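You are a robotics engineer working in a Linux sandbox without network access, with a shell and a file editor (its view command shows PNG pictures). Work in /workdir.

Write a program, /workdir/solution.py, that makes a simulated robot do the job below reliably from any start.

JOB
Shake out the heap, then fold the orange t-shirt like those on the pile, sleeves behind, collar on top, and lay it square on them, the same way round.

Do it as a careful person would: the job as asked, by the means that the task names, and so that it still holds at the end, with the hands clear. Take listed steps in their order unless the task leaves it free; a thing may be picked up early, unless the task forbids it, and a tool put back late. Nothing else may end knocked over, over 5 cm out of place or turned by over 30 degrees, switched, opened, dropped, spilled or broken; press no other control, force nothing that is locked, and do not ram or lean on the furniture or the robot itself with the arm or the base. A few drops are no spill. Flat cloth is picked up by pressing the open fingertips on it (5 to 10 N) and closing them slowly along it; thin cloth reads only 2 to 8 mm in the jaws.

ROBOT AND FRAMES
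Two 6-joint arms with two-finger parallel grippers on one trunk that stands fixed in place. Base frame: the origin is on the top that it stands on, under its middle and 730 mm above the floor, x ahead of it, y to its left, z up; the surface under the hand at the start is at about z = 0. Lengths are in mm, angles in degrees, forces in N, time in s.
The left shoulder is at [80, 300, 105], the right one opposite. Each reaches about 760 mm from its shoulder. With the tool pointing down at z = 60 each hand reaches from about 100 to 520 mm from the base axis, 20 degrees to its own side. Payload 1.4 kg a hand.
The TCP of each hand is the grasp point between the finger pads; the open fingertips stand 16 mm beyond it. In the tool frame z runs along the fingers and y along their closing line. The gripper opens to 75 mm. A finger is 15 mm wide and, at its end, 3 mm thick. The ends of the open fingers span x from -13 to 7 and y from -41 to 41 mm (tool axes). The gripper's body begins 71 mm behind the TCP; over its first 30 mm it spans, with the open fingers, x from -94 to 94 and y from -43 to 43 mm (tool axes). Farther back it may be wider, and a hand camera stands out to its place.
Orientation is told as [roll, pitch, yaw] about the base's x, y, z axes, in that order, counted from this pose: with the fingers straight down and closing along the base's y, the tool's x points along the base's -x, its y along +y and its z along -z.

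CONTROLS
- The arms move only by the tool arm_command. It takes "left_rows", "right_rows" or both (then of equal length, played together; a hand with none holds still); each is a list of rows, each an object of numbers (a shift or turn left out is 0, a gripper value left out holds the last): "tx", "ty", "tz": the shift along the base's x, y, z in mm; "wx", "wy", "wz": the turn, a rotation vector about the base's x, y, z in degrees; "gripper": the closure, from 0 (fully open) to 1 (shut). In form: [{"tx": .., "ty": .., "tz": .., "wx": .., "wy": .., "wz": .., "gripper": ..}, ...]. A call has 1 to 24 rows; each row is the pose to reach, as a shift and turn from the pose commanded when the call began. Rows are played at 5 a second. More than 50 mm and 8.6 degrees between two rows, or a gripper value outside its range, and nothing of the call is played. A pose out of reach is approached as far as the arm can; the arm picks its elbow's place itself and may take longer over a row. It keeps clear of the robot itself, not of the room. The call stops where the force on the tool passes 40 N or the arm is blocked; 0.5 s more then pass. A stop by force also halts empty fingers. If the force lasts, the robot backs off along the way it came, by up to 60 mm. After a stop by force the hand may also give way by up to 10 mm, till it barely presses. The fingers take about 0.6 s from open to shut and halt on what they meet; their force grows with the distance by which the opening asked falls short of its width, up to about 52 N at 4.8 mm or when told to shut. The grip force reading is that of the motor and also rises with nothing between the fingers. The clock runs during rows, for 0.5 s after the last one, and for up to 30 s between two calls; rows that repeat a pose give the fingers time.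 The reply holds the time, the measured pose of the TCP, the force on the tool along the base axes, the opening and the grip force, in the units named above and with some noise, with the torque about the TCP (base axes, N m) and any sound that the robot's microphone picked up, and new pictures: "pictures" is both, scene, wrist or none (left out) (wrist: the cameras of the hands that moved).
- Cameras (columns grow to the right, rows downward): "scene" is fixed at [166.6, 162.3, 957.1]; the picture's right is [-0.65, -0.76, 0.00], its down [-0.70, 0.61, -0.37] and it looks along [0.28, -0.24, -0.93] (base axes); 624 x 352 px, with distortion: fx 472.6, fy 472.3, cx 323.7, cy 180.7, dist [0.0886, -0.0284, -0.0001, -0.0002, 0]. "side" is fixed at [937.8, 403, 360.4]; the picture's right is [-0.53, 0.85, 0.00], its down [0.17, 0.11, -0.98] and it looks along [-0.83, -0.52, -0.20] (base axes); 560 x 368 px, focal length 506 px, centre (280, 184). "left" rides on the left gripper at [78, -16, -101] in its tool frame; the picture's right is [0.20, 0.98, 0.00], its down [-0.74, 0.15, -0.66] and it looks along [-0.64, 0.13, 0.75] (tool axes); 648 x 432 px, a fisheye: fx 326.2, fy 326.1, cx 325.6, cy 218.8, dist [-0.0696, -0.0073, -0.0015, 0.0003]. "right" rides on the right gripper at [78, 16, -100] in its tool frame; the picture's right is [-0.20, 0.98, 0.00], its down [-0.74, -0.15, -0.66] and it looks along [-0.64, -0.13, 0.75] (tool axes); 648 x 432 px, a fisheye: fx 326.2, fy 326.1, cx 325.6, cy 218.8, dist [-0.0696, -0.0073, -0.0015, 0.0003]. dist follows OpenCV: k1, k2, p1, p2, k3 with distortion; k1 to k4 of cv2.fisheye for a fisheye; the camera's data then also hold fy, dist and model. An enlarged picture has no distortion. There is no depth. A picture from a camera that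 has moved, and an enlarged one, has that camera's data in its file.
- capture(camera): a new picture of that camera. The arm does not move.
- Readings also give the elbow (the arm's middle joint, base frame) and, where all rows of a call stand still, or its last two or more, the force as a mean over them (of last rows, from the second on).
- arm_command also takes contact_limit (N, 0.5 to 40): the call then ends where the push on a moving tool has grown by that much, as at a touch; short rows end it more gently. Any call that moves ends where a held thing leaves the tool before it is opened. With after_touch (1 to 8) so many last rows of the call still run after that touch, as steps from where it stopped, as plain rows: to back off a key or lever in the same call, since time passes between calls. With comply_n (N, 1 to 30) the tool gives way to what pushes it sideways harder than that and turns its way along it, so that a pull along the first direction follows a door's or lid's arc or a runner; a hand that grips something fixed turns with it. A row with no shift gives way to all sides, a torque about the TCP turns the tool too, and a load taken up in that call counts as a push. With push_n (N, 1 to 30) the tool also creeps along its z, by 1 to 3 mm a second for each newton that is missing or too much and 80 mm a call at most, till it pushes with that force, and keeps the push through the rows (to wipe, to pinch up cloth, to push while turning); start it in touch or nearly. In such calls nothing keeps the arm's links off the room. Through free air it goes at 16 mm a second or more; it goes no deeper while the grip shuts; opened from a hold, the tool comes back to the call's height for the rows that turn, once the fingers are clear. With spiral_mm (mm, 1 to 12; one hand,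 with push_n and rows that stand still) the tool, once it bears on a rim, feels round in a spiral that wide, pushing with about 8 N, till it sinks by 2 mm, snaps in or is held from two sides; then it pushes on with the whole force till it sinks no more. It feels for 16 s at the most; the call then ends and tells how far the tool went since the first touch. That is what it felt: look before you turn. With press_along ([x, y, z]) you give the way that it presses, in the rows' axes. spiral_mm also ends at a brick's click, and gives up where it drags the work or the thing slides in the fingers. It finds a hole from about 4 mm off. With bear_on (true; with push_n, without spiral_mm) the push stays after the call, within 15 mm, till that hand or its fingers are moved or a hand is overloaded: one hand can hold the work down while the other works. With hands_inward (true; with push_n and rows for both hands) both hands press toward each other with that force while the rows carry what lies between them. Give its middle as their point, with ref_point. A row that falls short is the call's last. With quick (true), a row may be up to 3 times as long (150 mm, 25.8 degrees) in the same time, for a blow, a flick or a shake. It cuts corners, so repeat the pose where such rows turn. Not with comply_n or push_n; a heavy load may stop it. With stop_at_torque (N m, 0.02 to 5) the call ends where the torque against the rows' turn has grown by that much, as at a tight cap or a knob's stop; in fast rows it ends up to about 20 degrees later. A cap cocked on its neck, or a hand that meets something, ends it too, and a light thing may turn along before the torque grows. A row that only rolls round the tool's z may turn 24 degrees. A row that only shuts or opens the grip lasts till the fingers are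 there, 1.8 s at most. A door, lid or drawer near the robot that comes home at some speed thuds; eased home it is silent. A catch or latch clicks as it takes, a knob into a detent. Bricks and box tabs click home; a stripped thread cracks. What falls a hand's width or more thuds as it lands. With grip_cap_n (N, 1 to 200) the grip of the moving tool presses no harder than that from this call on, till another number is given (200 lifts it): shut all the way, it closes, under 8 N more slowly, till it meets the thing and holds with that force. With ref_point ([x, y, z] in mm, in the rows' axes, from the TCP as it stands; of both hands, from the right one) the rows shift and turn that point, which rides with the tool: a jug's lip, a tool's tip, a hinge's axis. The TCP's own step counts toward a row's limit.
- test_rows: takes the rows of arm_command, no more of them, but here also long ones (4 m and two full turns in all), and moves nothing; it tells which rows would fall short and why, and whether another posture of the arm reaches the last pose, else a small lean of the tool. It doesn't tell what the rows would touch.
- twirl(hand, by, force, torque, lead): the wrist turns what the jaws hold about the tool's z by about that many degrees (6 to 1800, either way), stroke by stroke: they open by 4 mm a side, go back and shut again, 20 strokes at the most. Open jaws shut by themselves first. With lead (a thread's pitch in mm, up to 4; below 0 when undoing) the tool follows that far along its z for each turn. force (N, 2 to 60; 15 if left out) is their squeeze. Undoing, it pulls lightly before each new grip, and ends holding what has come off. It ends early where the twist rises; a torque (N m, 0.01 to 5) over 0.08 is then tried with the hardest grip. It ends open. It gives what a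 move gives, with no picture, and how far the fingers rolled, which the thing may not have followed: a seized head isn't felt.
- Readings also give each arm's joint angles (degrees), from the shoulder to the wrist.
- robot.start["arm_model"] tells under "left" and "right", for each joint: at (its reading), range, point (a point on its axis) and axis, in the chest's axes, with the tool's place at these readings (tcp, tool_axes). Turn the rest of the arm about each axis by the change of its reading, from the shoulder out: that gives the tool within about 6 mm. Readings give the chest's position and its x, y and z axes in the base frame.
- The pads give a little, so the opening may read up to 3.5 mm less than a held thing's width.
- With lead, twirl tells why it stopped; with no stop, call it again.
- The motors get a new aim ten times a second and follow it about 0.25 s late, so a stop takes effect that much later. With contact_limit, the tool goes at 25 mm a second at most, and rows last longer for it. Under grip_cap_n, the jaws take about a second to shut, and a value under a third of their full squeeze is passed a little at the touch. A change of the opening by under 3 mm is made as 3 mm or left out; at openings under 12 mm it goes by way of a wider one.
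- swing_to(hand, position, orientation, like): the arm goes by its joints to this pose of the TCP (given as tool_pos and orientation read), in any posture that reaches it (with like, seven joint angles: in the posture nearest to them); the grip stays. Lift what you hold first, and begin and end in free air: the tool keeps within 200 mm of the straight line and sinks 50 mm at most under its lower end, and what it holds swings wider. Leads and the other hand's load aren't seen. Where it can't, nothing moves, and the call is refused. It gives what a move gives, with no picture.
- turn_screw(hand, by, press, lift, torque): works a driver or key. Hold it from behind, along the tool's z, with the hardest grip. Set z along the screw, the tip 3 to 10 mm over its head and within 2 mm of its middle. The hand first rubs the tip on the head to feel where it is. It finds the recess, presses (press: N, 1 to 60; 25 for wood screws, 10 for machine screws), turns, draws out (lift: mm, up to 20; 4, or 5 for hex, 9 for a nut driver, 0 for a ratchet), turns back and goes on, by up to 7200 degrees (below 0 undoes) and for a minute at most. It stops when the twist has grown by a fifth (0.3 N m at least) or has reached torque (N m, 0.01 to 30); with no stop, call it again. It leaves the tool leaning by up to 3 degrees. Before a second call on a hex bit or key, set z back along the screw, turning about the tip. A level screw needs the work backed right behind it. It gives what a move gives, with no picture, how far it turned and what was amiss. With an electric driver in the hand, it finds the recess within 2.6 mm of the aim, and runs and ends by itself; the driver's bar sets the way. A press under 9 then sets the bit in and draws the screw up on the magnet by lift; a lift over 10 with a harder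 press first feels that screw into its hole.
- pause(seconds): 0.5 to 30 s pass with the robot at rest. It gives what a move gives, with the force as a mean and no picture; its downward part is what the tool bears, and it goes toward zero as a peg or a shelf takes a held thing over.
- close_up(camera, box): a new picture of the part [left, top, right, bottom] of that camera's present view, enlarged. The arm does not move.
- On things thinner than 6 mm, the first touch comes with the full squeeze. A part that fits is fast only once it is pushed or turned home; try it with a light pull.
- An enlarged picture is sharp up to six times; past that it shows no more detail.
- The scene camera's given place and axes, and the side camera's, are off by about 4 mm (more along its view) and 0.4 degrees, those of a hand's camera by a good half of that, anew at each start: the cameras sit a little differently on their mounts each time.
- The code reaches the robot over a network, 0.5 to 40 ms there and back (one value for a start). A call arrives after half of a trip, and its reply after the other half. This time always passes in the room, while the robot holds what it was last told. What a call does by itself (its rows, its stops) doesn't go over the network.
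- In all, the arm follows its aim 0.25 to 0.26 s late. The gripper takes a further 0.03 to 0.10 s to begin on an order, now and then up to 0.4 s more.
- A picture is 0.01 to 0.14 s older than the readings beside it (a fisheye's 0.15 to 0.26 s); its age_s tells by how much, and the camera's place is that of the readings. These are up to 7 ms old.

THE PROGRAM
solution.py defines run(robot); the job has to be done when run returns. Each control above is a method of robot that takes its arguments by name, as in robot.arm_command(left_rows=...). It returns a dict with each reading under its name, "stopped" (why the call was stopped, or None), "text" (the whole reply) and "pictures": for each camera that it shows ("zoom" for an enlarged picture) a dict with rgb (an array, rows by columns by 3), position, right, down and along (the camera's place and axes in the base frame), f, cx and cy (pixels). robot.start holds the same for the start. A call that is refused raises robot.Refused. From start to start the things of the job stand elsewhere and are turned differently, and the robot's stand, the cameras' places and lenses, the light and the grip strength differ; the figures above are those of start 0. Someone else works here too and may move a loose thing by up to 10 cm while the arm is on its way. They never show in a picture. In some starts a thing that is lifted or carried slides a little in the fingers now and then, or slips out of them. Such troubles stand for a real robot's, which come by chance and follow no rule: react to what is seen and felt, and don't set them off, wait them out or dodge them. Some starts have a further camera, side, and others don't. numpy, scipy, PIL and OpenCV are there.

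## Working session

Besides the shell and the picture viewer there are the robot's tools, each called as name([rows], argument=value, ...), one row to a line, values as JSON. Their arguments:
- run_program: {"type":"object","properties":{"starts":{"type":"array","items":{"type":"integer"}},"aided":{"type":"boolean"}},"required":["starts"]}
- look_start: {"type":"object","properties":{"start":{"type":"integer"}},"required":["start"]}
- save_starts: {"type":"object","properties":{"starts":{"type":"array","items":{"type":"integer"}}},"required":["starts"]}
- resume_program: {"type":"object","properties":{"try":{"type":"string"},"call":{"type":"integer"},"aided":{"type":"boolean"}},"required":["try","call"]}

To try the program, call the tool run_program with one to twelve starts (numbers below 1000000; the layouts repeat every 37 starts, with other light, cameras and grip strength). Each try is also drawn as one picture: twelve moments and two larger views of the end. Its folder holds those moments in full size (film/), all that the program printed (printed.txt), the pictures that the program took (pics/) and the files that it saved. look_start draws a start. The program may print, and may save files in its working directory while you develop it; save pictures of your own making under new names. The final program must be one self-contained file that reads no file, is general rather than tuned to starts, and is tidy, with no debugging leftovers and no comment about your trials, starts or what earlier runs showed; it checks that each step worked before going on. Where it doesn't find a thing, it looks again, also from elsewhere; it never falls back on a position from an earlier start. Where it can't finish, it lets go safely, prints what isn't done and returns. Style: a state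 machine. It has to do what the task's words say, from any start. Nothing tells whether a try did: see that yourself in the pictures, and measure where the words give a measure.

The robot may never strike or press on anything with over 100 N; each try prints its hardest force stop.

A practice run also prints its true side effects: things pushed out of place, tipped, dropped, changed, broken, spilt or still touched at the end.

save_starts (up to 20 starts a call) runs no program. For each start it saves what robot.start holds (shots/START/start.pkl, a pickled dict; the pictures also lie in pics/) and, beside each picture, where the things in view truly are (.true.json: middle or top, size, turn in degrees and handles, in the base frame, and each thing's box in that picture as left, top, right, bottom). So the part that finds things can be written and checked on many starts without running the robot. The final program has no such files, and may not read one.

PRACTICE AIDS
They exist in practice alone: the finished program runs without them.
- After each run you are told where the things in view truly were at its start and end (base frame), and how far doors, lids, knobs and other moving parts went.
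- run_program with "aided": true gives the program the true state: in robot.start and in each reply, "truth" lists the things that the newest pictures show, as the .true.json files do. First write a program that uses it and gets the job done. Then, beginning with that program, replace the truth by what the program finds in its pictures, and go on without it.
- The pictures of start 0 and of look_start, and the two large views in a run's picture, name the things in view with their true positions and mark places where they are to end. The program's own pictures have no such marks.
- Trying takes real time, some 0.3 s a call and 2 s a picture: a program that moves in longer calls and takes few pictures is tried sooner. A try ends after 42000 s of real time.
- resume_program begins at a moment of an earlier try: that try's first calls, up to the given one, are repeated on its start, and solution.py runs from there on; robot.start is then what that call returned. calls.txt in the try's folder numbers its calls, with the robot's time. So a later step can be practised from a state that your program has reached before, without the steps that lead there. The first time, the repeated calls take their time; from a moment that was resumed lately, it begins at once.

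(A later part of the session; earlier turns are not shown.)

```bash
cd /workdir; cat dev/src/g_shirt.py; cat dev/m0.py dev/m1.py dev/m2.py dev/r.sh dev/build.py dev/x1.py dev/x2.py
```

```text
# ---------------------------------------------------------------- the shirt as seen

def mirrored(half):
    """A line that runs from the right side to the left, given by its left half."""
    half = np.array(half, float)
    return np.vstack([half[:0:-1] * [1.0, -1.0], half])


class Pattern:
    """A stretch of outline, with the cloth on its left, as points on and beside it and their depths in the cloth."""

    def __init__(self, corners, margin=3.0):
        lengths = np.r_[0.0, np.cumsum(norm(np.diff(corners, axis=0)))]
        line = between(corners, np.interp(np.linspace(0, lengths[-1], 60), lengths, np.arange(len(corners))))
        inward = left_of(unit(np.gradient(line, axis=0)))
        self.points = np.vstack([line - margin * inward, line + 3.0 * inward])
        self.depths = np.repeat([-margin, 3.0], len(line))
        self.turn_step = np.degrees(1.0 / norm(line).mean())


# The flat shirt, counted from the middle of its hem toward the collar.
LENGTH, HALF_WIDTH, WAIST, ARMPIT = 405.0, 152.0, 185.0, 225.0
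HALF_STRIP = 83.0   # how far from the middle the sides are folded in
HEM_END = Pattern(mirrored([[0, 0], [0, HALF_WIDTH - 3], [130, HALF_WIDTH]])[::-1], 20.0)
COLLAR_END = Pattern(mirrored([[0, 0], [2, 30], [13, 53], [-1, 78]]))


class Sight:
    """The outline of the largest thing in a mask of a mosaic."""

    def __init__(self, mosaic, mask):
        self.mosaic, self.grid = mosaic, mosaic.grid
        self.outline = self.grid.outline(opened(closed(mask, 3), 1))
        if self.outline is None or len(self.outline) < 120:
            raise Lost("a shirt is not where it was")
        self.mask = self.grid.fill(self.outline)
        self.depth = depth_in(self.mask, self.grid.step)
        self.points = self.grid.points[self.mask]
        self.area = len(self.points) * self.grid.step ** 2
        in_view = depth_in(np.pad(self.mosaic.seen[1:-1, 1:-1], 1), self.grid.step)
        self.whole = (self.grid.sample(in_view, self.outline) < 4.0).sum() < 30

    def within(self, tip, radius=36.0):
        """A place for a pinch: the middle of the cloth near a point of the outline."""
        return self.points[norm(self.points - tip) < radius].mean(0)

    def tips(self):
        return cv2.approxPolyDP(cv2.convexHull(self.outline.astype(np.float32)), 22.0, True)[:, 0].astype(float)

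    def nearest(self, point):
        return self.outline[norm(self.outline - point).argmin()]

    def tip_near(self, point, outward):
        return self.outline[(self.outline @ unit(outward) - 0.5 * norm(self.outline - point)).argmax()]

    def reach(self, frame, asides):
        """How far ahead the cloth reaches in a frame, at each of these distances aside; NaN where there is none."""
        u, v = frame.local(self.outline).T
        return np.array([max(u[np.abs(v - aside) < 3.0], default=np.nan) for aside in asides])

    def midline(self, guess, low, high):
        """The frame along the middle of the cloth within a stretch of a guessed frame."""
        stations = np.linspace(low, high, 12)
        middles = (self.reach(guess.turned(90.0), -stations) - self.reach(guess.turned(-90.0), stations)) / 2
        slope, aside = np.polyfit(stations, np.nan_to_num(middles), 1)
        return Frame(guess.place([0.0, aside]), guess.bearing + np.degrees(np.arctan(slope)))

    def find(self, pattern, near=None, slack=np.inf):
        """The frame in which a pattern fits the outline best, and the misfit.

        Near a given frame, straying from it by the slack counts like a mm of misfit.
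        """
        def misfits(poses):
            spots = poses[..., None, :2] + pattern.points @ turn(2, -poses[..., 2])[..., :2, :2]
            return np.sqrt(np.minimum((self.grid.sample(self.depth, spots) - pattern.depths) ** 2, 900.0).mean(-1))

        def costs(poses):
            return np.hypot(misfits(poses), norm(poses - [*near.origin, near.bearing]) / slack if near else 0.0)

        if near:
            origins, bearings = Grid(near.origin, 54.0, 6.0).spots, near.bearing + np.arange(-24, 25, 6)
        else:
            origins, bearings = self.outline[::5], np.arange(0.0, 360.0, 6.0)
        poses = np.c_[np.repeat(origins, len(bearings), 0), np.tile(bearings, len(origins))]
        poses = poses[np.argsort(costs(poses))[:24]]
        moves = np.array(list(itertools.product((0, -1, 1, -2, 2), repeat=3))) * [1.0, 1.0, pattern.turn_step]
        for step in (3.0, 2.0, 1.0, 0.5):
            poses = poses + step * moves[costs(poses[:, None] + step * moves).argmin(1)]
        best = poses[costs(poses).argmin()]
        return Frame(best[:2], wrap(best[2])), misfits(best)

    def shows_print(self):
        """Whether the light print of the shirt's front shows."""
        tint, inner = self.mosaic.tint, self.depth > 8.0
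        light = (tint[..., 1] > np.median(tint[inner][:, 1]) + 0.35) & ~is_orange(tint - [0.04, 0.0, 0.0])
        return (light & inner).sum() > 100


def look_at_shirt(eyes, around, z=3.0, colour=is_orange):
    """Look at the place around these points, and further where the shirt goes on beyond what was seen."""
    around, views, count = np.asarray(around, float)[:, :2], [], 3
    for _ in range(3):
        grid = Grid(around, 30.0, 50.0)
        near = depth_in(grid.fill(cv2.convexHull(around.astype(np.float32))[:, 0]), grid.step) > -30
        views += eyes.look(grid.points[near], count, z)
        mosaic = Mosaic(eyes, views, Grid(around, 150.0, 2.0), z)
        sight = Sight(mosaic, mosaic.mask(colour))
        if sight.whole:
            break
        around, count = sight.outline + 40.0 * unit(sight.outline - sight.points.mean(0)), 2
    return sight


@dataclass
class Body:
    """The outstretched shirt: its frame leads from the middle of the hem to the middle of the collar."""
    sight: Sight
    frame: Frame
    length: float
    collar_misfit: float

    def outermost(self, side, low, high):
        """The point of the outline farthest out on a side (1 left, -1 right) within a stretch, in the body's frame."""
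        local = self.frame.local(self.sight.outline)
        return local[np.where((local[:, 0] > low) & (local[:, 0] < high), side * local[:, 1], -np.inf).argmax()]

    def edges(self, side):
        """How far the cloth reaches to a side, at places from the hem up to the shoulder."""
        return np.array([side * self.outermost(side, u - 4, u + 4)[1] for u in np.linspace(30, self.length - 45, 14)])

    def cuffs(self, low=ARMPIT):
        return np.array([self.outermost(side, low, np.inf) for side in (1, -1)])

    def sleeve_reach(self):
        """How far the shorter of the sleeves stands out from the trunk."""
        return np.abs(self.cuffs()[:, 1]).min() - HALF_WIDTH

    def is_stretched(self):
        return self.collar_misfit < 7.0 and -42.0 < self.length - LENGTH < 32.0

    def is_strip(self):
        left, right = self.edges(1), self.edges(-1)
        even = (left + right).max() < 206.0 and (left + right)[5:9].mean() > 135.0
        return even and np.abs(left - right)[-6:].mean() < 28.0 and self.is_stretched()


def trace_body(sight, guess):
    """The body near a guessed frame, whether its sides are folded in or not."""
    collar, misfit = sight.find(COLLAR_END, guess.ahead(np.nan_to_num(sight.reach(guess, [0.0])[0])), 5.0)
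    frame = guess
    for _ in range(2):
        u, v = frame.local(sight.points).T
        hem = np.percentile(u[np.abs(v - np.median(v)) < 60.0], 1) - 4.0
        band = v[(u > hem + 20.0) & (u < hem + 50.0)]
        edges = np.array([np.percentile(band, 99) + 2.0, 2.0 - np.percentile(band, 1)])
        excess = edges - np.where(edges > (HALF_WIDTH + HALF_STRIP) / 2, HALF_WIDTH, HALF_STRIP)
        origin = frame.place([hem, (excess[0] - excess[1]) / 2])
        frame = Frame(origin, angle(collar.origin - origin))
    return Body(sight, frame, norm(collar.origin - frame.origin), misfit)


@dataclass
class Packet:
    """The folded shirt on the table: its frame leads from the middle of the fold to the collar."""
    sight: Sight
    frame: Frame
    length: float
    width: float
    full_length: float      # with the collar end drawn out, which often lies turned back

    def is_sound(self):
        square = self.sight.area > 0.78 * self.length * self.width
        return square and 170.0 < self.length < 250.0 and 145.0 < self.width < 215.0 and self.sight.shows_print()


def trace_packet(sight, body):
    """The packet into which this body has been folded."""
    guess = body.frame.ahead(WAIST).turned(180.0)
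    frame = sight.midline(guess, *np.percentile(guess.local(sight.points)[:, 0], [12, 80]))
    low, high = np.percentile(frame.local(sight.points), [0.2, 99.8], axis=0) + [[-1.0], [1.0]]
    frame, (length, width) = Frame(frame.place([low[0], (low[1] + high[1]) / 2]), frame.bearing), high - low
    return Packet(sight, frame, length, width, max(length, body.length - body.frame.local(frame.origin)[0]))


# ---------------------------------------------------------------- the pile

# A folded shirt, counted from its middle; the frame leads from the collar to the fold.
PILE_RIM = PILE_TOP - 11.0
FOLDED_HALF = np.array([114.0, 94.0])
FOLDED = Pattern(mirrored([[107, 0], [105, 83], [-89, 90], [-103, 60], [-112, 50], [-102, 25], [-99, 0]]))
FOLDED_CORNERS = np.array([[105.0, 83.0], [105.0, 83.0], [89.0, 88.0], [89.0, 88.0]])
NECK_OPENING = Grid([[-85.0, -30.0], [-40.0, 30.0]], 0.0, 5.0).points
CORNERS = np.array([[1.0, 1.0], [1.0, -1.0], [-1.0, -1.0], [-1.0, 1.0]])


def find_pile(eyes, around):
    """The frame of the pile's top shirt. Its collar shows in the outline, and by being darker than the chest."""
    sight = look_at_shirt(eyes, around, PILE_RIM, is_blue)
    middle, _, bearing = cv2.minAreaRect(sight.outline.astype(np.float32))

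    def doubt(fit):
        neck, chest = (sight.grid.sample(sight.mosaic.tint, fit[0].place(k * NECK_OPENING)).mean() for k in (1, -1))
        return fit[1] + 5.0 * (neck - chest)

    pile, misfit = min((sight.find(FOLDED, Frame(np.array(middle), bearing + a)) for a in (0, 90, 180, 270)), key=doubt)
    if misfit > 7.0:
        raise Setback("the pile is not in plain sight")
    return pile


def follow_pile(mosaic, pile):
    """Where the pile has gone, if its top shirt shows outside its place from under the orange one; else None."""
    blue = mosaic.mask(is_blue)
    if opened(blue & (np.abs(pile.local(mosaic.grid.points)) > FOLDED_HALF + 14.0).any(-1), 2).sum() < 150:
        return None
    evidence = 1.0 * blue - (mosaic.seen & ~blue & ~mosaic.mask(is_orange))
    spots = pile.place(Grid(CORNERS * FOLDED_HALF, -6.0, 6.0).spots)
    shifts = Grid([0.0, 0.0], 120.0, 5.0).spots
    scores = mosaic.grid.sample(evidence, spots + shifts[:, None]).mean(1) - norm(shifts) / 5000.0
    return Frame(pile.origin + shifts[scores.argmax()], pile.bearing)


class Stacked:
    """The shirt on the pile, measured in the pile's frame. Its edges are counted round from the fold."""

    def __init__(self, sight, pile):
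        self.sight, self.pile = sight, pile
        frames, local = [pile.turned(90.0 * i) for i in range(4)], pile.local(sight.outline)
        self.corners = local[(local @ (CORNERS * [[1.0, 1.0], [1.0, 1.0], [0.6, 1.0], [0.6, 1.0]]).T).argmax(0)]
        middles = np.array([frame.local(sight.points.mean(0))[1:] for frame in frames])
        asides = middles + np.outer([56.0, 70.0, 56.0, 70.0], np.linspace(-1.0, 1.0, 11))
        reaches = np.nan_to_num([sight.reach(frame, row) for frame, row in zip(frames, asides)])
        outermost = np.array([frame.local(sight.outline)[:, 0].max() for frame in frames])
        self.overhang = outermost - np.tile(FOLDED_HALF, 2)
        self.bulges = outermost - np.percentile(reaches, 65, axis=1)
        self.skew = np.degrees(np.mean((reaches[:, 0] - reaches[:, -1]) / np.ptp(asides, axis=1)))
        self.fill = sight.area / np.prod(outermost[:2] + outermost[2:])
        collar, self.collar_misfit = sight.find(COLLAR_END, frames[2].ahead(100.0))
        self.collar_aside = pile.local(collar.origin)[1] - (outermost[1] - outermost[3]) / 2

    def lacks(self):
        """How far each corner would have to be drawn out to its place."""
        reaches = self.corners * CORNERS
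        opposite = np.c_[reaches[[3, 2, 1, 0], 0], reaches[[1, 0, 3, 2], 1]]
        return CORNERS * (np.maximum((reaches + opposite) / 2, FOLDED_CORNERS) - reaches).clip(min=0.0)

    def is_folded(self):
        oversize = self.overhang[:2] + self.overhang[2:]
        whole = self.sight.shows_print() and self.collar_misfit < 9.0 and norm(self.lacks()).max() < 85.0
        return whole and oversize.max() < 45.0

    def flaw(self):
        """The worst departure from a neat shirt that lies square on the pile, as a share of what is allowed."""
        lengths = np.abs([*self.overhang, *(self.overhang[:2] + self.overhang[2:]), self.collar_aside]) / 25.0
        return max(*lengths, *self.bulges / 18.0, abs(self.skew) / 9.0, (1.0 - self.fill) / 0.2,
                   self.collar_misfit / 8.0)


def inspect_pile(eyes, pile):
    """Look down on each edge of the pile, and take the shirt's outline there from that view."""
    corners, outward = pile.place(CORNERS * FOLDED_HALF), heading(pile.bearing + np.arange(0.0, 360.0, 90.0))
    z = PILE_TOP + 8.0
    views = [eyes.look_down(np.linspace(corners[1 - i], corners[-i], 5), outward[i], z) for i in range(4)]
    mosaic = Mosaic(eyes, views, Grid(corners, 150.0, 2.0), z)
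    beyond = (mosaic.grid.points - pile.origin) @ outward.T - np.tile(FOLDED_HALF, 2)
    nearest = (np.moveaxis(beyond, -1, 0) - 1000.0 * (mosaic.details == 0)).argmax(0)
    return Stacked(Sight(mosaic, np.choose(nearest, is_orange(mosaic.tints)) & mosaic.seen), pile)



def packet_of(j, f):
    j.around = f.ahead(100).place(CORNERS * FOLDED_HALF); j.sight = None
    return trace_packet(j.look(10.0), j.body or Body(None, f.ahead(WAIST).turned(180.), LENGTH, 0.))
def widths(k):
    f = k.pile; us = np.array([80, 40, 0, -40, -70]); log('NOTE sides', R0(k.sight.reach(f.turned(90), -us)), R0(k.sight.reach(f.turned(-90), us)))
def check(robot, j):
    k = inspect_pile(j.eyes, j.pile); widths(k); zoom(robot, at_height(j.pile.origin, 60.)); return k
def brush(robot, j, plan, cuts=(4, 5)):
    H = j.hands; log('BRUSH', brief(plan)); flush_look(); j.sight = None; at = lambda: np.mean([H.tip(h) for h in plan], 0)
    H.rig.travel({**dict.fromkeys(HANDS, PARK), **{h: r.postures[0] for h, r in plan.items()}}, {h: r.stroke.opening for h, r in plan.items()}); H.advance(plan, slice(1, 3), GENTLE)
    for a, b in zip((3, *cuts), (*cuts, -3)):
        H.advance(plan, slice(a, b), CREEP); H.rig.flush(); zoom(robot, at())
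    H.advance(plan, slice(-3, None), GENTLE); H.rig.flush()

def zoom(robot, xyz, cam='side', half=110):
    P = robot.capture(camera=cam)['pictures'][cam]; d = np.array(xyz) - P['position']; u, v = np.array([d @ P['right'], d @ P['down']]) / (d @ P['along']) * P['f'] + [P['cx'], P['cy']]
    h, w = P['rgb'].shape[:2]; u = int(np.clip(u, half, w - 1 - half)); v = int(np.clip(v, half, h - 1 - half))
    cv2.imwrite('p%02d_z.jpg' % NSNAP[0], robot.close_up(camera=cam, box=[u - half, v - half, u + half, v + half])['pictures']['zoom']['rgb'][..., ::-1]); NSNAP[0] += 1
def film(robot, j, plan, cuts, pace, pause=None):
    H = j.hands; j.sight = None; H.pinch(plan); at = lambda: np.mean([H.tip(h) for h in plan], 0) * [1, 1, .7]; zoom(robot, at())
    for a, b in zip([3] + cuts, cuts + [-3]):
        H.advance(plan, slice(a, b), pace)
        if b == pause: H.rig.stay(3)
        H.check_hold(plan); zoom(robot, at())
    log('WIDTHS', [H.rig.width(h) for h in plan]); H.let_go(plan); zoom(robot, at() * [1, 1, .3])

def main(robot):
    if robot.start['time_s'] < 1: return Job(robot).run()
    j = job_of(robot, (474, 202, -23)); f = Frame(np.array([381., -203.]), 213.5)
    plan = j.hands.plan_either(Stroke(upright(f, [[85, 14], [130, 14], [175, 18], [215, 40]]), f.bearing + 90, 15., bank=-20., opening=75.))
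    brush(robot, j, plan); packet_of(j, f)
# r.sh [cols width]: log and pictures of the last run
d=$(ls -d runs/* | tail -1); date; echo $d; cut -c1-220 $d/log.txt | grep -Ev "^  #|^LOOK|^LACKS" ; grep -E "STOPPED|ODD" $d/log.txt | cut -c1-300; python3 dev/mk.py ${1:-4} ${2:-420} $d/*.jpg
"""build.py EXPERIMENT [RUN whose survey is embedded]"""
import sys,glob,pickle,zlib,base64,numpy as np
src=''.join(open(f).read() for f in sorted(glob.glob('/workdir/dev/src/*.py')))
if len(sys.argv)>1: src+=open('/workdir/dev/hook.py').read()+''.join(open(f'/workdir/dev/{e}.py').read() for e in sys.argv[1].split(','))
if len(sys.argv)>2:
    S=pickle.load(open(f'/workdir/runs/{sys.argv[2]}/survey.pkl','rb')); L=lambda v:np.asarray(v).tolist()
    D=dict(pictures={h:{k:L(v) for k,v in S['start']['pictures'][h].items() if k!='rgb'} for h in('left','right')},truth=S['truth'],pose={k:L(v) for k,v in S['start'].items() if k.endswith(('tool_pos','orientation'))},errors={h:L(e) for h,e in S['errors'].items()},colour={h:L(e) for h,e in S['colour'].items()},
        table={k:np.clip(v,-200,200).astype('i2').tobytes() for k,v in S['table'].items()})
    src+='STATE = %r\n'%base64.b85encode(zlib.compress(pickle.dumps(D,4),9))
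open('/workdir/solution.py','w').write(src.rstrip('\n')+'\n')
CAP = 5800
@wrapped(Job, 'square_up')
def _(old, self):
    r = old(self)
    if r is not State.SQUARE_UP: snap(SPY[0])
    if r is State.SHAKE_OUT and time.time() - SPY[0].t0 > CAP - 2200: raise Halt('checked')
    return r
CAP = 5000
@wrapped(Job, 'shake_out')
def _(old, self):
    if time.time() - SPY[0].t0 > 3300: raise Halt('slow')
    return old(self)
@wrapped(Job, 'square_up')
def _(old, self):
    TAG[0] = 'square_up'
    inspect_pile(self.eyes, self.pile); snap(SPY[0]); raise Halt('checked')
```

```bash
cd /workdir; cat dev/t6.py dev/ld.py dev/hook.py dev/trace.py dev/gl.py dev/fin.py dev/pk.py
```

```text
exec(open('/workdir/dev/ld.py').read())
def survey_of(s): return sorted(glob.glob(f'/workdir/runs/0[1-9]*_start{s}/survey.pkl'))[-1].split('/')[-2]
def pile_of(run): b=pickle.load(open(f'/workdir/runs/{run}/survey.pkl','rb'))['truth']['folded blue t-shirt']; return Frame(np.array(b['centre'][:2]),wrap(b['yaw']-88.7))
def fake_packet(f): g=f.ahead(185).turned(180); return Packet(fake_sight(g.place([[0,92],[0,-92],[195,-88],[195,88]])),g,195.,186.,222.)
b=lambda p: p and ' '.join(f'{h}{a[:2]}{e}{c:.0f}'.replace(' ','') for h,a,e,c in sorted(brief(p)))
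def setup(s):
    r=survey_of(s); H=hands_of(r); l=next(find_lanes(H.table,283.,FLAT_SHAPE)); return H,pile_of(r),l,Frame(l.end-35*heading(l.bearing),l.bearing)
def one(s):
    H,pile,l,f=setup(s); B=fake_body(f); c=lambda p:p and int(cost_of(p)); P=fake_packet(f)
    d=plan_double(H,fake_body(f,86.)); st=plan_carry(H,P,pile) or plan_ferry(H,P,pile)
    print(s,R0(l.end),int(l.bearing),int(l.run),[c(plan_tuck(H,B,B.outermost(s,*k))) for s in(1,-1) for k in((42,50),(225,999))],d and R0(f.local(d['left'].stroke.way[0])),c(d),'|',b(st),st and [(int(np.max(r.stroke.slant)),int(np.ravel(r.stroke.bank)[-1])) for r in st.values()][0],'in',int(H.table.grid.sample(H.table.inland,B.sight.outline).min()),'cl',int(H.table.grid.sample(H.table.clearance,B.sight.outline).min()),flush=True)
def each(one):
    import multiprocessing as mp
    with mp.Pool(2) as p: p.map(one,[int(a) for a in sys.argv[1:]] or range(37),1)
if __name__=='__main__': each(one)
import glob,pickle,sys,time,json
sys.path.insert(0,'/workdir/dev')
exec(compile(''.join(open(f).read() for f in sorted(glob.glob('/workdir/dev/src/*.py'))),'src','exec'))
from fake import Fake
from mk import mont
np.set_printoptions(precision=1,suppress=True,linewidth=200)
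def R0(x): return np.round(np.asarray(x, float)).astype(int).tolist()
def unpack(vs): return [View(h,cv2.imdecode(b,1)[...,::-1].copy(),j) for h,b,j in vs]
def rig_of(start):
    f=Fake(globals()); f.start=start; return Rig(f)
def top(im): return np.ascontiguousarray(np.swapaxes(im,0,1)[::-1,::-1,::-1]).clip(0,255).astype('u1')
def rect(t): return np.array(t['centre'][:2])+np.array([[1,1],[1,-1],[-1,-1],[-1,1]])*t['size'][:2]/2@turn(2,t['yaw'])[:2,:2].T
def truth0(s):
    T={}
    for f in glob.glob(f'/workdir/shots/{s%37}/pics/*.true.json'):
        for t in json.load(open(f))['things']: T[t['name']]=t
    return T
def show(tint): return top(np.exp(tint)*[140,168,146])
_S={}
def load(run,n,z=3.0):
    """the Sight of a saved look, and the saved data"""
    import os
    D=pickle.load(open(f'/workdir/runs/{run}/look{n:02d}.pkl','rb'))
    if run not in _S:
        f=f'/workdir/runs/{run}/survey.pkl'
        S=pickle.load(open(f if os.path.exists(f) else glob.glob('/workdir/runs/*_start'+run.split('start')[1].split('_')[0]+'/survey.pkl')[-1],'rb')); _S[run]=rig_of(S['start'])
    rig=_S[run]; rig.arms={h:Arm(h,e) for h,e in D['errors'].items()}
    eyes=Eyes.__new__(Eyes); eyes.rig=rig; eyes.table_colour=D['colour']; D['eyes']=eyes
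    m=Mosaic(eyes,unpack(D['views']),Grid(D['outline'],150.,2.),z); return Sight(m,m.mask(is_orange)),D
def hands_of(run):
    S=pickle.load(open(f'/workdir/runs/{run}/survey.pkl','rb'))
    rig=rig_of(S['start']); rig.arms={h:Arm(h,e) for h,e in S['errors'].items()}; tb=Table(); eyes=Eyes.__new__(Eyes); eyes.rig=rig; eyes.table_colour=S['colour']; tb.chart(eyes,unpack(S['views'])); return Hands(rig,tb)
def att(r, i):
    k = np.nanargmin(np.abs(r.choices[i] - r.postures[i]).sum(1)); return (int(wrap(TWIST[k] - 90, 180)), int(LEAN[k]), int(ROLL[k]))
def brief(plan): return plan and [(h[0], att(r, 2), att(r, -4), round(float(r.cost), 1)) for h, r in plan.items()]
def fake_sight(poly):
    class M: pass
    m=M(); m.grid=Grid(poly,150.,2.); m.seen=np.ones(m.grid.shape,bool); return Sight(m,m.grid.fill(poly))
def fake_body(f,half=150.):
    H=np.array([[0,150],[245,150],[225,195],[320,235],[375,150],[415,55],[402,0]],float); H[:,1]=np.minimum(H[:,1],half) if half<150 else H[:,1]
    return Body(fake_sight(f.place(np.vstack([H,H[::-1]*[1,-1]]))),f,402.,1.)
def fake_packet(f):
    g=Frame(f.place([208,0]),f.bearing); return Packet(fake_sight(g.place([[0,92],[0,-92],[204,-90],[204,90]])),g,204.,184.)

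# ======== DEV HOOKS
import builtins, pickle, time, traceback, os
LOG = open('log.txt', 'w')
np.set_printoptions(precision=1, suppress=True, linewidth=220, legacy='1.25')
def log(*a): builtins.print(*a, file=LOG, flush=True)
def R0(x): return np.round(np.asarray(x, float)).astype(int).tolist()
class Spy:
    def __init__(s, robot):
        s.r = robot; s.start = robot.start; s.Refused = robot.Refused; s.n = 0; s.t = robot.start['time_s']; s.t0 = time.time(); s.truth = {}; s.note(robot.start)
    def note(s, r):
        for t in r.get('truth', []) or []: s.truth[t['name']] = t
    def __getattr__(s, name):
        def call(**kw):
            if time.time() - s.t0 > CAP + 400: raise Halt('hard cap')
            r = getattr(s.r, name)(**kw); s.n += 1; s.note(r)
            if name == 'arm_command':
                odd = [l for l in r['text'].split('\n') if not l.startswith(('left_', 'right_', 'chest', 'time_s')) and 'joints allow' not in l and 'stops so far' not in l]
                log('  #%d t=%.1f (+%.1f, %d rows, real %.0f)' % (s.n, r['time_s'], r['time_s'] - s.t, len(kw.get('left_rows') or kw.get('right_rows')), time.time() - s.t0),
                    *['%s %s F%s w%.1f' % (h[0], R0(r[h + '_tool_pos']), R0(r[h + '_contact_force']), r[h + '_width']) for h in HANDS], ('STOPPED %s' % r['stopped']) if r['stopped'] else '', ('ODD %s' % odd) if odd else '')
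            s.t = r.get('time_s', s.t)
            return r
        return call
def pack(views): return [(v.hand, cv2.imencode('.jpg', v.rgb[..., ::-1], [1, 97, cv2.IMWRITE_JPEG_SAMPLING_FACTOR, cv2.IMWRITE_JPEG_SAMPLING_FACTOR_444])[1], v.joints) for v in views]
def top(im): return np.ascontiguousarray(np.swapaxes(im, 0, 1)[::-1, ::-1, ::-1]).clip(0, 255).astype('u1')
def errors_of(rig): return {h: a.errors for h, a in rig.arms.items()}
NLOOK = [0]
def save_sight(robot, eyes, sight, tag='', marks=(), lines=()):
    n = NLOOK[0]; NLOOK[0] += 1; t = robot.truth.get('orange t-shirt')
    log('LOOK', n, tag, 'call', robot.n, 'area %.0f' % sight.area, t and {k: R0(t[k]) if k != 'lies_open' else t[k] for k in ('own_corners', 'neck', 'top_z', 'lies_open') if k in t})
    pickle.dump(dict(views=pack(sight.mosaic.views), outline=sight.outline, truth=dict(robot.truth), errors=errors_of(eyes.rig), colour=eyes.table_colour, tag=tag, call=robot.n), open('look%02d.pkl' % n, 'wb'))
    im = (np.exp(sight.mosaic.tint) * [140, 168, 146] * sight.mosaic.seen[..., None]).clip(0, 255).astype('u1')
    for l in lines: cv2.polylines(im, [(sight.grid.cells(l) * 8).astype('i4')], False, (255, 255, 255), 1, 16, 3)
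    for i, m in enumerate(marks): cv2.circle(im, tuple(sight.grid.cells(m).astype(int).tolist()), 4, ((0, 0, 255), (0, 255, 0), (0, 0, 0))[min(i, 2)], -1)
    c = sight.grid.cells((sight.outline.min(0) + sight.outline.max(0)) / 2); im = top(cv2.getRectSubPix(im, (300, 300), tuple(np.round(c) + .5)))
    cv2.putText(im, tag, (3, 294), 0, 0.42, (0, 0, 0), 1, 16); cv2.imwrite('v%02d.jpg' % n, im, [1, 93])
def resumed(robot):
    import zlib, base64
    S = pickle.loads(zlib.decompress(base64.b85decode(STATE)))
    robot.start = dict(robot.start, pictures=S['pictures']); robot.truth = {**S['truth'], **robot.truth}
    rig = Rig(robot); rig.cameras = {h: Camera(dict(S['pose'], pictures=S['pictures']), h) for h in HANDS}; rig.arms = {h: Arm(h, np.array(e)) for h, e in S['errors'].items()}; eyes = Eyes(rig); eyes.table_colour = {h: np.array(c) for h, c in S['colour'].items()}
    rig.opening = {h: 0.0 if rig.width(h) < 15 else rig.width(h) for h in HANDS}
    table = Table(); table.__dict__.update({k: np.frombuffer(v, 'i2').reshape(table.grid.shape).astype(bool if k == 'bare' else float) for k, v in S['table'].items()})
    return rig, eyes, table, Hands(rig, table)
NSNAP = [0]
def snap(robot, cams=('scene', 'side')):
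    for c in cams:
        try: cv2.imwrite('p%02d_%s.jpg' % (NSNAP[0], c), robot.capture(camera=c)['pictures'][c]['rgb'][..., ::-1])
        except Exception: pass
    NSNAP[0] += 1
def att(r, i):
    k = np.nanargmin(np.abs(r.choices[i] - r.postures[i]).sum(1)); return (int(wrap(TWIST[k] - 90, 180)), int(LEAN[k]), int(ROLL[k]))
def brief(plan): return plan and [(h[0], att(r, 2), att(r, -4), round(float(r.cost), 1)) for h, r in plan.items()]
class Halt(Exception): pass
CAP = 600; SPY = [None]
def flush_look(): pass
def run(robot):
    SPY[0] = robot = Spy(robot)
    try: main(robot)
    except Halt as e: log('HALT', e)
    except Exception: log(traceback.format_exc())
    flush_look()
# ======== tracing of the real job
TAG = ['']; PEND = []
def flush_look(marks=(), lines=(), tag=''):
    if PEND:
        eyes, s, call, extra = PEND.pop(); n, SPY[0].n = SPY[0].n, call
        save_sight(SPY[0], eyes, s, '%d #%d %s %s' % (NLOOK[0], call, TAG[0], tag), marks, list(lines) + extra); SPY[0].n = n
def wrapped(owner, name):
    def deco(f):
        old = owner[name] if isinstance(owner, dict) else getattr(owner, name)
        def new(*a, **k): return f(old, *a, **k)
        owner.__setitem__(name, new) if isinstance(owner, dict) else setattr(owner, name, new)
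    return deco
@wrapped(globals(), 'look_at_shirt')
def _(old, eyes, around, z=3.0, colour=is_orange):
    flush_look(); s = old(eyes, around, z, colour)
    if colour is is_orange: PEND.append((eyes, s, SPY[0].n, []))
    return s
@wrapped(globals(), 'find_pile')
def _(old, *a):
    f = old(*a); p = SPY[0].truth.get('folded blue t-shirt')
    log('PILE', R0(f.origin), round(f.bearing, 1), p and ('truth at', R0(f.local(p['centre'])), round(wrap(p['yaw'] - 90 - f.bearing), 1))); return f
@wrapped(globals(), 'trace_body')
def _(old, *a):
    b = old(*a); log('BODY', R0(b.frame.origin), round(b.frame.bearing), 'len %.0f k %.1f' % (b.length, b.collar_misfit), R0(b.edges(1)[::2]), R0(b.edges(-1)[::2]))
    if PEND: PEND[0][3].extend(b.frame.place([[0, k], [b.length, k]]) for k in (HALF_STRIP, -HALF_STRIP))
    return b
@wrapped(Hands, 'pinch')
def _(old, self, plan, *a):
    flush_look([o.stroke.way[0] for o in plan.values()]); log('PINCH', brief(plan)); return old(self, plan, *a)
@wrapped(Table, 'chart')
def _(old, self, eyes, views):
    m = old(self, eyes, views); robot = SPY[0]
    pickle.dump(dict(start=dict(robot.start), views=pack(views), truth=dict(robot.truth), errors=errors_of(eyes.rig), colour=eyes.table_colour, table={k: v for k, v in self.__dict__.items() if isinstance(v, np.ndarray)}), open('survey.pkl', 'wb'))
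    return m
@wrapped(Mosaic, '__init__')
def _(old, self, eyes, views, *a): self.views = list(views); old(self, eyes, views, *a)
@wrapped(globals(), 'trace_packet')
def _(old, *a):
    p = old(*a); log('PACKET', R0(p.frame.origin), round(p.frame.bearing, 1), R0([p.length, p.width, p.full_length]), 'fill %.2f' % (p.sight.area / p.length / p.width)); return p
@wrapped(globals(), 'inspect_pile')
def _(old, eyes, pile):
    flush_look(); k = old(eyes, pile); PEND.append((eyes, k.sight, SPY[0].n, [pile.place((CORNERS * FOLDED_HALF)[[0, 1, 2, 3, 0]])])); T = SPY[0].truth.get('orange t-shirt')
    log('OVERHANG far,left,near,right', R0(k.overhang), 'b', R0(k.bulges), 'skew %.0f fill %.2f collar %.0f %.1f flaw %.2f' % (k.skew, k.fill, k.collar_aside, k.collar_misfit, k.flaw()), k.is_folded(), T and T['top_z']); log('LACKS', R0(k.lacks()), T and (R0(np.c_[pile.local(np.array(T['own_corners'])), np.array(T['own_corners'])[:, 2]]), R0(pile.local(T['neck'])))); return k
@wrapped(Hands, 'plan_onward')
def _(old, self, ways, across=0.0, **m):
    r = old(self, ways, across, **m)
    if 'wipe' in m: log('LAYDOWN span %.0f' % norm(ways['left'][0] - ways['right'][0]), R0((ways['left'][-1] + ways['right'][-1]) / 2), 'run %.0f' % norm((ways['left'][0] - ways['left'][-1])[:2]), 'pull %.0f' % ((self.rig.lag('left') - self.rig.lag('right'))[:2] @ heading(across + 90.)), bool(r))
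    return r
def traced(name):
    @wrapped(Job, name)
    def _(old, self, *a):
        if not a:
            if time.time() - SPY[0].t0 > CAP: raise Halt('time')
        TAG[0] = name; t0 = time.process_time()
        try: r = old(self, *a)
        except Setback as e: log('SETBACK', name, e); raise
        if not a and r.name.lower() != name: log('STATE', name, '->', r.name, 'call', SPY[0].n, 't %.0f real %.0f cpu %.1f' % (SPY[0].t, time.time() - SPY[0].t0, time.process_time() - t0))
        return r
for _n in 'survey shake_out fold_sides fold_in_half stack square_up turn_face_down spread_by_hem spread_by_tips fetch'.split(): traced(_n)
def main(robot): Job(robot).run()
def job_of(robot, pile, body=None, around=None):
    rig, eyes, table, hands = resumed(robot); j = Job.__new__(Job); r0 = robot.start
    j.__init__(robot); j.rig, j.eyes, j.table, j.hands = rig, eyes, table, hands
    j.pile = Frame(np.array(pile[:2], float), pile[2])
    if body:
        f = Frame(np.array(body[:2], float), body[2]); j.around = f.place([[0, 100], [0, -100], [420, 100], [420, -100]]); j.body = trace_body(j.look(5.), f); j.tucks = 1
    return j
def end_at(s, f, v, way):
    L = f.local(s.outline); sel = abs(L[:, 1] - v) < 4; return s.outline[sel][(way * L[sel, 0]).argmax()]
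def carry_snap(robot, hands, plan, cuts, pace):
    hands.pinch(plan)
    for a, b in zip([3] + cuts, cuts + [-3]):
        hands.advance(plan, slice(a, b), pace); hands.check_hold(plan); snap(robot, ('side',))
    log('WIDTHS', [hands.rig.width(h) for h in plan]); hands.let_go(plan)
def final(robot, j):
    inspect_pile(j.eyes, j.pile); snap(robot)
"""fin.py RUNNO [starts]: strip, packet and landing of each try"""
import sys,glob,re,os
fs=[]
for d in sorted(glob.glob(f'runs/{sys.argv[1]}*'),key=lambda d:int(re.search(r'start(\d+)',d)[1])):
    s=re.search(r'start(\d+)',d)[1]
    if sys.argv[2:] and s not in sys.argv[2:]: continue
    t=open(d+'/log.txt').read(); L=[l for l in t.split('\n')]
    i=max([k for k,l in enumerate(L) if 'fold_sides -> FOLD_IN_HALF' in l],default=None)
    print('==',s,int(s)%37)
    if i is None: continue
    for l in L[i:]:
        if l.startswith(('BODY','PINCH','PACKET','OVER','STATE','SETB','PILE')): print('  ',l[:150])
    fs+=sorted(glob.glob(d+'/v*.jpg'))[-3:]
os.system('python3 dev/mk.py 6 300 '+' '.join(fs))
"""pk.py TAG COLS W RUNNOS: looks with that tag"""
import sys,glob,re,os
fs=[]
for no in sys.argv[4:]:
    for d in sorted(glob.glob(f'/workdir/runs/{no}*'),key=lambda d:int(re.search(r'start(\d+)',d)[1])):
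        if not os.path.exists(d+'/log.txt'): continue
        fs+=[f'{d}/v{int(n):02d}.jpg' for n in re.findall(r'LOOK (\d+) \d+ #\d+ (?:%s)'%sys.argv[1],open(d+'/log.txt').read())]
os.system(f'cd /workdir; python3 dev/mk.py {sys.argv[2]} {sys.argv[3]} '+' '.join(fs))
```

```bash
cd /workdir; cat dev/src/f_spread.py
```

```text
# ---------------------------------------------------------------- shaking out

SHAKE_HEIGHT, HANG_HEIGHT = 490.0, 425.0


@dataclass
class Lane:
    """A strip of table along which the hanging shirt is drawn toward the robot."""
    end: np.ndarray
    bearing: float
    run: float

    def place(self, hand, span, out, z):
        along = heading(self.bearing)
        return at_height(self.end + np.multiply.outer(out, along) + NOMINAL[hand].side * span / 2 * left_of(along), z)


def footprint(lengths, half_width, weight):
    """Where laid cloth will lie: how far out from the held edge, how far aside, and how much it matters."""
    return [[out, aside, weight] for out in lengths for aside in (-half_width, 0.0, half_width)]


LOOSE_SHAPE = np.array(footprint((0, 120, 250), 150.0, 1.0) + footprint([340], 60.0, 0.3))
FLAT_SHAPE = np.array(footprint((0, 70, 140, 355), 150.0, 1.5) + footprint([392], 60.0, 0.8)
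                      + footprint((230, 300), 232.0, 1.2) + footprint([330], 195.0, 0.8))
EDGE_SHAPE = np.array(footprint([-15], 155.0, 4.0) + footprint((100, 200), 150.0, 0.5))


def rate_edges(table, bearings, shape, step):
    """Places and bearings for a held edge, each with a cost for what the cloth would lie on."""
    ends = Grid([[90.0, -390.0], [330.0, 390.0]], 0.0, step).spots
    ends, bearings = np.repeat(ends, len(bearings), 0), np.tile(bearings, len(ends))
    spots = ends[:, None] + shape[:, :1] * heading(bearings)[:, None] + shape[:, 1:2] * heading(bearings + 90)[:, None]
    lack = np.maximum((45.0 - table.clearance) / 25.0, (20.0 - table.inland) / 25.0).clip(min=0.0)
    return ends, bearings, table.grid.sample(lack, spots) ** 2 @ shape[:, 2]


def find_lanes(table, span, shape):
    """Lanes, best first, for cloth of this shape that is held by this span."""
    ends, bearings, costs = rate_edges(table, np.linspace(-48.0, 48.0, 17), shape, 10.0)
    along, aside, runs = heading(bearings), heading(bearings + 90), np.full(len(ends), 450.0)
    for arm in NOMINAL.values():
        hand = ends + arm.side * span / 2 * aside
        offset = hand - arm.foot[:2]
        cramped = [150 - norm(offset), 135 - norm(hand), 45 - table.grid.sample(table.room, hand)]
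        edge = ends[:, None] + np.linspace(-135, 135, 7)[:, None] * aside[:, None]
        for distance in (norm(edge - arm.foot[:2]).min(1), norm(edge).min(1)):
            cramped += [150 - distance, 0.3 * (180 - distance)]
        costs += (np.maximum(cramped, 0.0) ** 2).sum(0) / 50.0
        reach = np.sqrt(np.maximum(665.0 ** 2 - (offset * aside).sum(1) ** 2, 0))
        runs = np.minimum(runs, reach - (offset * along).sum(1))
        shoulder = norm(ends + 360.0 * along + arm.side * 66.0 * aside - arm.foot[:2])
        costs += (np.maximum(shoulder - 560.0, 0.0) / 70.0) ** 2 + (np.maximum(shoulder - 635.0, 0.0) / 8.0) ** 2
    costs += ((450.0 - runs) / 25.0) ** 2 + (bearings / 60.0) ** 2
    for lane in table.awkward_lanes:
        costs += 5.0 * np.exp(-(norm(ends - lane.end) / 40.0) ** 2 - ((bearings - lane.bearing) / 12.0) ** 2)
    for _ in range(4):
        i = costs.argmin()
        yield Lane(ends[i], bearings[i], runs[i])
        costs[(norm(ends - ends[i]) < 25) & (np.abs(bearings - bearings[i]) < 20)] = np.inf


def lay_down(lane, hand, span):
    share = np.linspace(1.0, 0.0, 9)
    return lane.place(hand, span, lane.run * share, 10.0 + (HANG_HEIGHT - 10.0) * share ** 1.25)


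def facing_of(points):
    """The bearing square to the line between the left hand's point and the right hand's."""
    return wrap(angle(points[0] - points[1]) - 90.0)


def abreast(points, middles, facings, span, toe_in=0.0, **manner):
    """Strokes for both hands, which start at these points and then keep this span about a common way.

    The lines in which the hands close are turned toward each other by toe_in.
    """
    aside = at_height(np.reshape(span, (-1, 1)) / 2 * heading(facings + 90.0), 0.0)
    manner.setdefault("wipe", at_height(-22.0 * heading(facings[-1]), 2.0))
    return {hand: Stroke(np.vstack([point, (middles + side * aside)[1:]]), facings - side * toe_in, **manner)
            for hand, side, point in zip(HANDS, (1, -1), points)}


def plan_spread(hands, points, span, shape):
    """A plan to take the shirt at two points (left hand, right hand), lift it over a lane and lay it along it."""
    share, middle, apart = np.linspace(0.0, 1.0, 7), np.mean(points, 0)[:2], norm(points[0] - points[1])
    for lane in find_lanes(hands.table, span, shape):
        lift = at_height(between([middle, lane.place("left", 0.0, 0.6 * lane.run, 0.0)[:2]], share),
                         between([points[:, 2].max() + 70.0, SHAKE_HEIGHT], share ** 0.7))
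        middles = np.vstack([at_height(middle, 0.0), lift, lay_down(lane, "left", 0.0)])
        facings = np.pad(between([facing_of(points), lane.bearing], share), (1, 9), "edge")
        spans = np.r_[apart, apart - 16.0 * share, [span] * 9]
        plan = hands.plan(abreast(points, middles, facings, spans))
        if plan:
            return plan, lane
    return None


def plan_swap(hands, points):
    """A plan to lay the held edge down with one end behind the other, so that the hands can change places."""
    ends, bearings, costs = rate_edges(hands.table, [-90.0, -80.0, -70.0, 70.0, 80.0, 90.0], EDGE_SHAPE, 15.0)
    span, middle = min(norm(points[0] - points[1]), 260.0), np.mean(points, 0)[:2]
    for i in np.argsort(costs + (norm(ends - [310.0, 0.0]) / 40.0) ** 2)[:60:3]:
        along = heading(bearings[i])
        keys = [[*middle, 70.0, facing_of(points)], [*ends[i] + 110.0 * along + [60.0, 0.0], 450.0, bearings[i] / 2],
                [*ends[i] + 170.0 * along, 220.0, bearings[i]], [*ends[i], 10.0, bearings[i]]]
        way = np.vstack([[*middle, 0.0, facing_of(points)], dense(keys, 5)])
        eased = np.interp(np.arange(len(way)), [0, 2], [1.0, 0.0])
        plan = hands.plan(abreast(points, way[:, :3], way[:, 3], span + eased * (norm(points[0] - points[1]) - span)))
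        if plan and plan_spread(hands, at_height([plan[h].stroke.way[-1] for h in HANDS[::-1]], 0.0), span, FLAT_SHAPE):
            return plan, Lane(ends[i], bearings[i], 250.0)
    return None


def spread(hands, plan, lane, span, sweep=False):
    """Lift the pinched shirt, draw it taut or to this span, shake it and lay it down."""
    def aloft(width, moves, pace):
        ways = {hand: [lane.place(hand, width, 0.6 * lane.run + out, SHAKE_HEIGHT + up) for out, up in moves] for hand in HANDS}
        onward = hands.plan_onward(ways, lane.bearing, lets_go=False)
        for i in range(len(moves) if onward else 0):
            hands.advance(onward, slice(3 + i, 4 + i), pace)
        return onward

    hands.advance(plan, slice(3, 4), STEADY)
    hands.advance(plan, slice(4, 10), 70.0)
    while True:
        hands.check_hold(plan)
        width = norm(hands.tip("left") - hands.tip("right"))
        pull = (hands.rig.lag("left") - hands.rig.lag("right"))[:2] @ heading(lane.bearing + 90.0)
        if pull > 24.0 or width > span - 1.0 or not aloft(min(width + 36.0, span), [(0, 0)], STEADY):
            break
    width -= 1.5 * max(pull - 16.0, 0.0)
    aloft(width, [(-50, -80), (40, 0), (-50, -80), (40, 0)], FLICK)
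    if sweep:
        aloft(width, [(-120, -30), (-120, -110), (-60, -200), (30, -290), (130, -330), (130, -200), (110, -30)], 70.0)
    for shift, narrowing in itertools.product((0.0, 30.0, 60.0), (0.0, 30.0)):
        moved = replace(lane, end=lane.end + shift * heading(lane.bearing), run=lane.run - 1.5 * shift)
        ways = {hand: lay_down(moved, hand, width - narrowing) for hand in HANDS}
        if onward := hands.plan_onward(ways, lane.bearing, wipe=plan["left"].stroke.wipe):
            plan = onward
            break
    hands.advance(plan, slice(-12, -11), 70.0)
    hands.advance(plan, slice(-11, -3), STEADY)
    hands.check_hold(plan)
    hands.let_go(plan)


def swings(hand, start, end):
    """Ways between two points round a hand's own foot: a wide one, and one that passes inside the mast."""
    foot = NOMINAL[hand].foot[:2]
    ends = np.array([start[:2], end[:2]]) - foot
    for radius in (norm(ends).mean(), 175.0):
        radii = between([norm(ends[0]), radius, radius, norm(ends[1])], np.linspace(0, 3, 9))
        places = foot + radii[:, None] * heading(np.linspace(*angle(ends), 9))
        yield at_height(places, np.linspace(start[2], end[2], 9))[1:-1]


def plan_fetch(hands, hand, point, lane):
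    """A plan to lift the shirt by one point and draw it across the lane, where both hands reach it."""
    foot, middle = NOMINAL[hand].foot[:2], min(0.45 * lane.run, 170.0)
    aloft = foot + unit(point[:2] - foot) * np.clip(norm(point[:2] - foot), 210.0, 450.0)
    raised = np.linspace(point, at_height(aloft, HANG_HEIGHT), 7)
    laid = np.linspace(lane.place(hand, -200.0, middle, SHAKE_HEIGHT), lane.place(hand, 300.0, middle, 25.0), 7)
    for swing in swings(hand, raised[-1], laid[0]):
        way = np.vstack([raised, swing, laid])
        over_table = hands.table.grid.sample(hands.table.inland, way).min() > 20.0
        if plan := over_table and hands.plan({hand: Stroke(way, NOMINAL[hand].bearing(way) + 90.0)}):
            return plan
    return None
```

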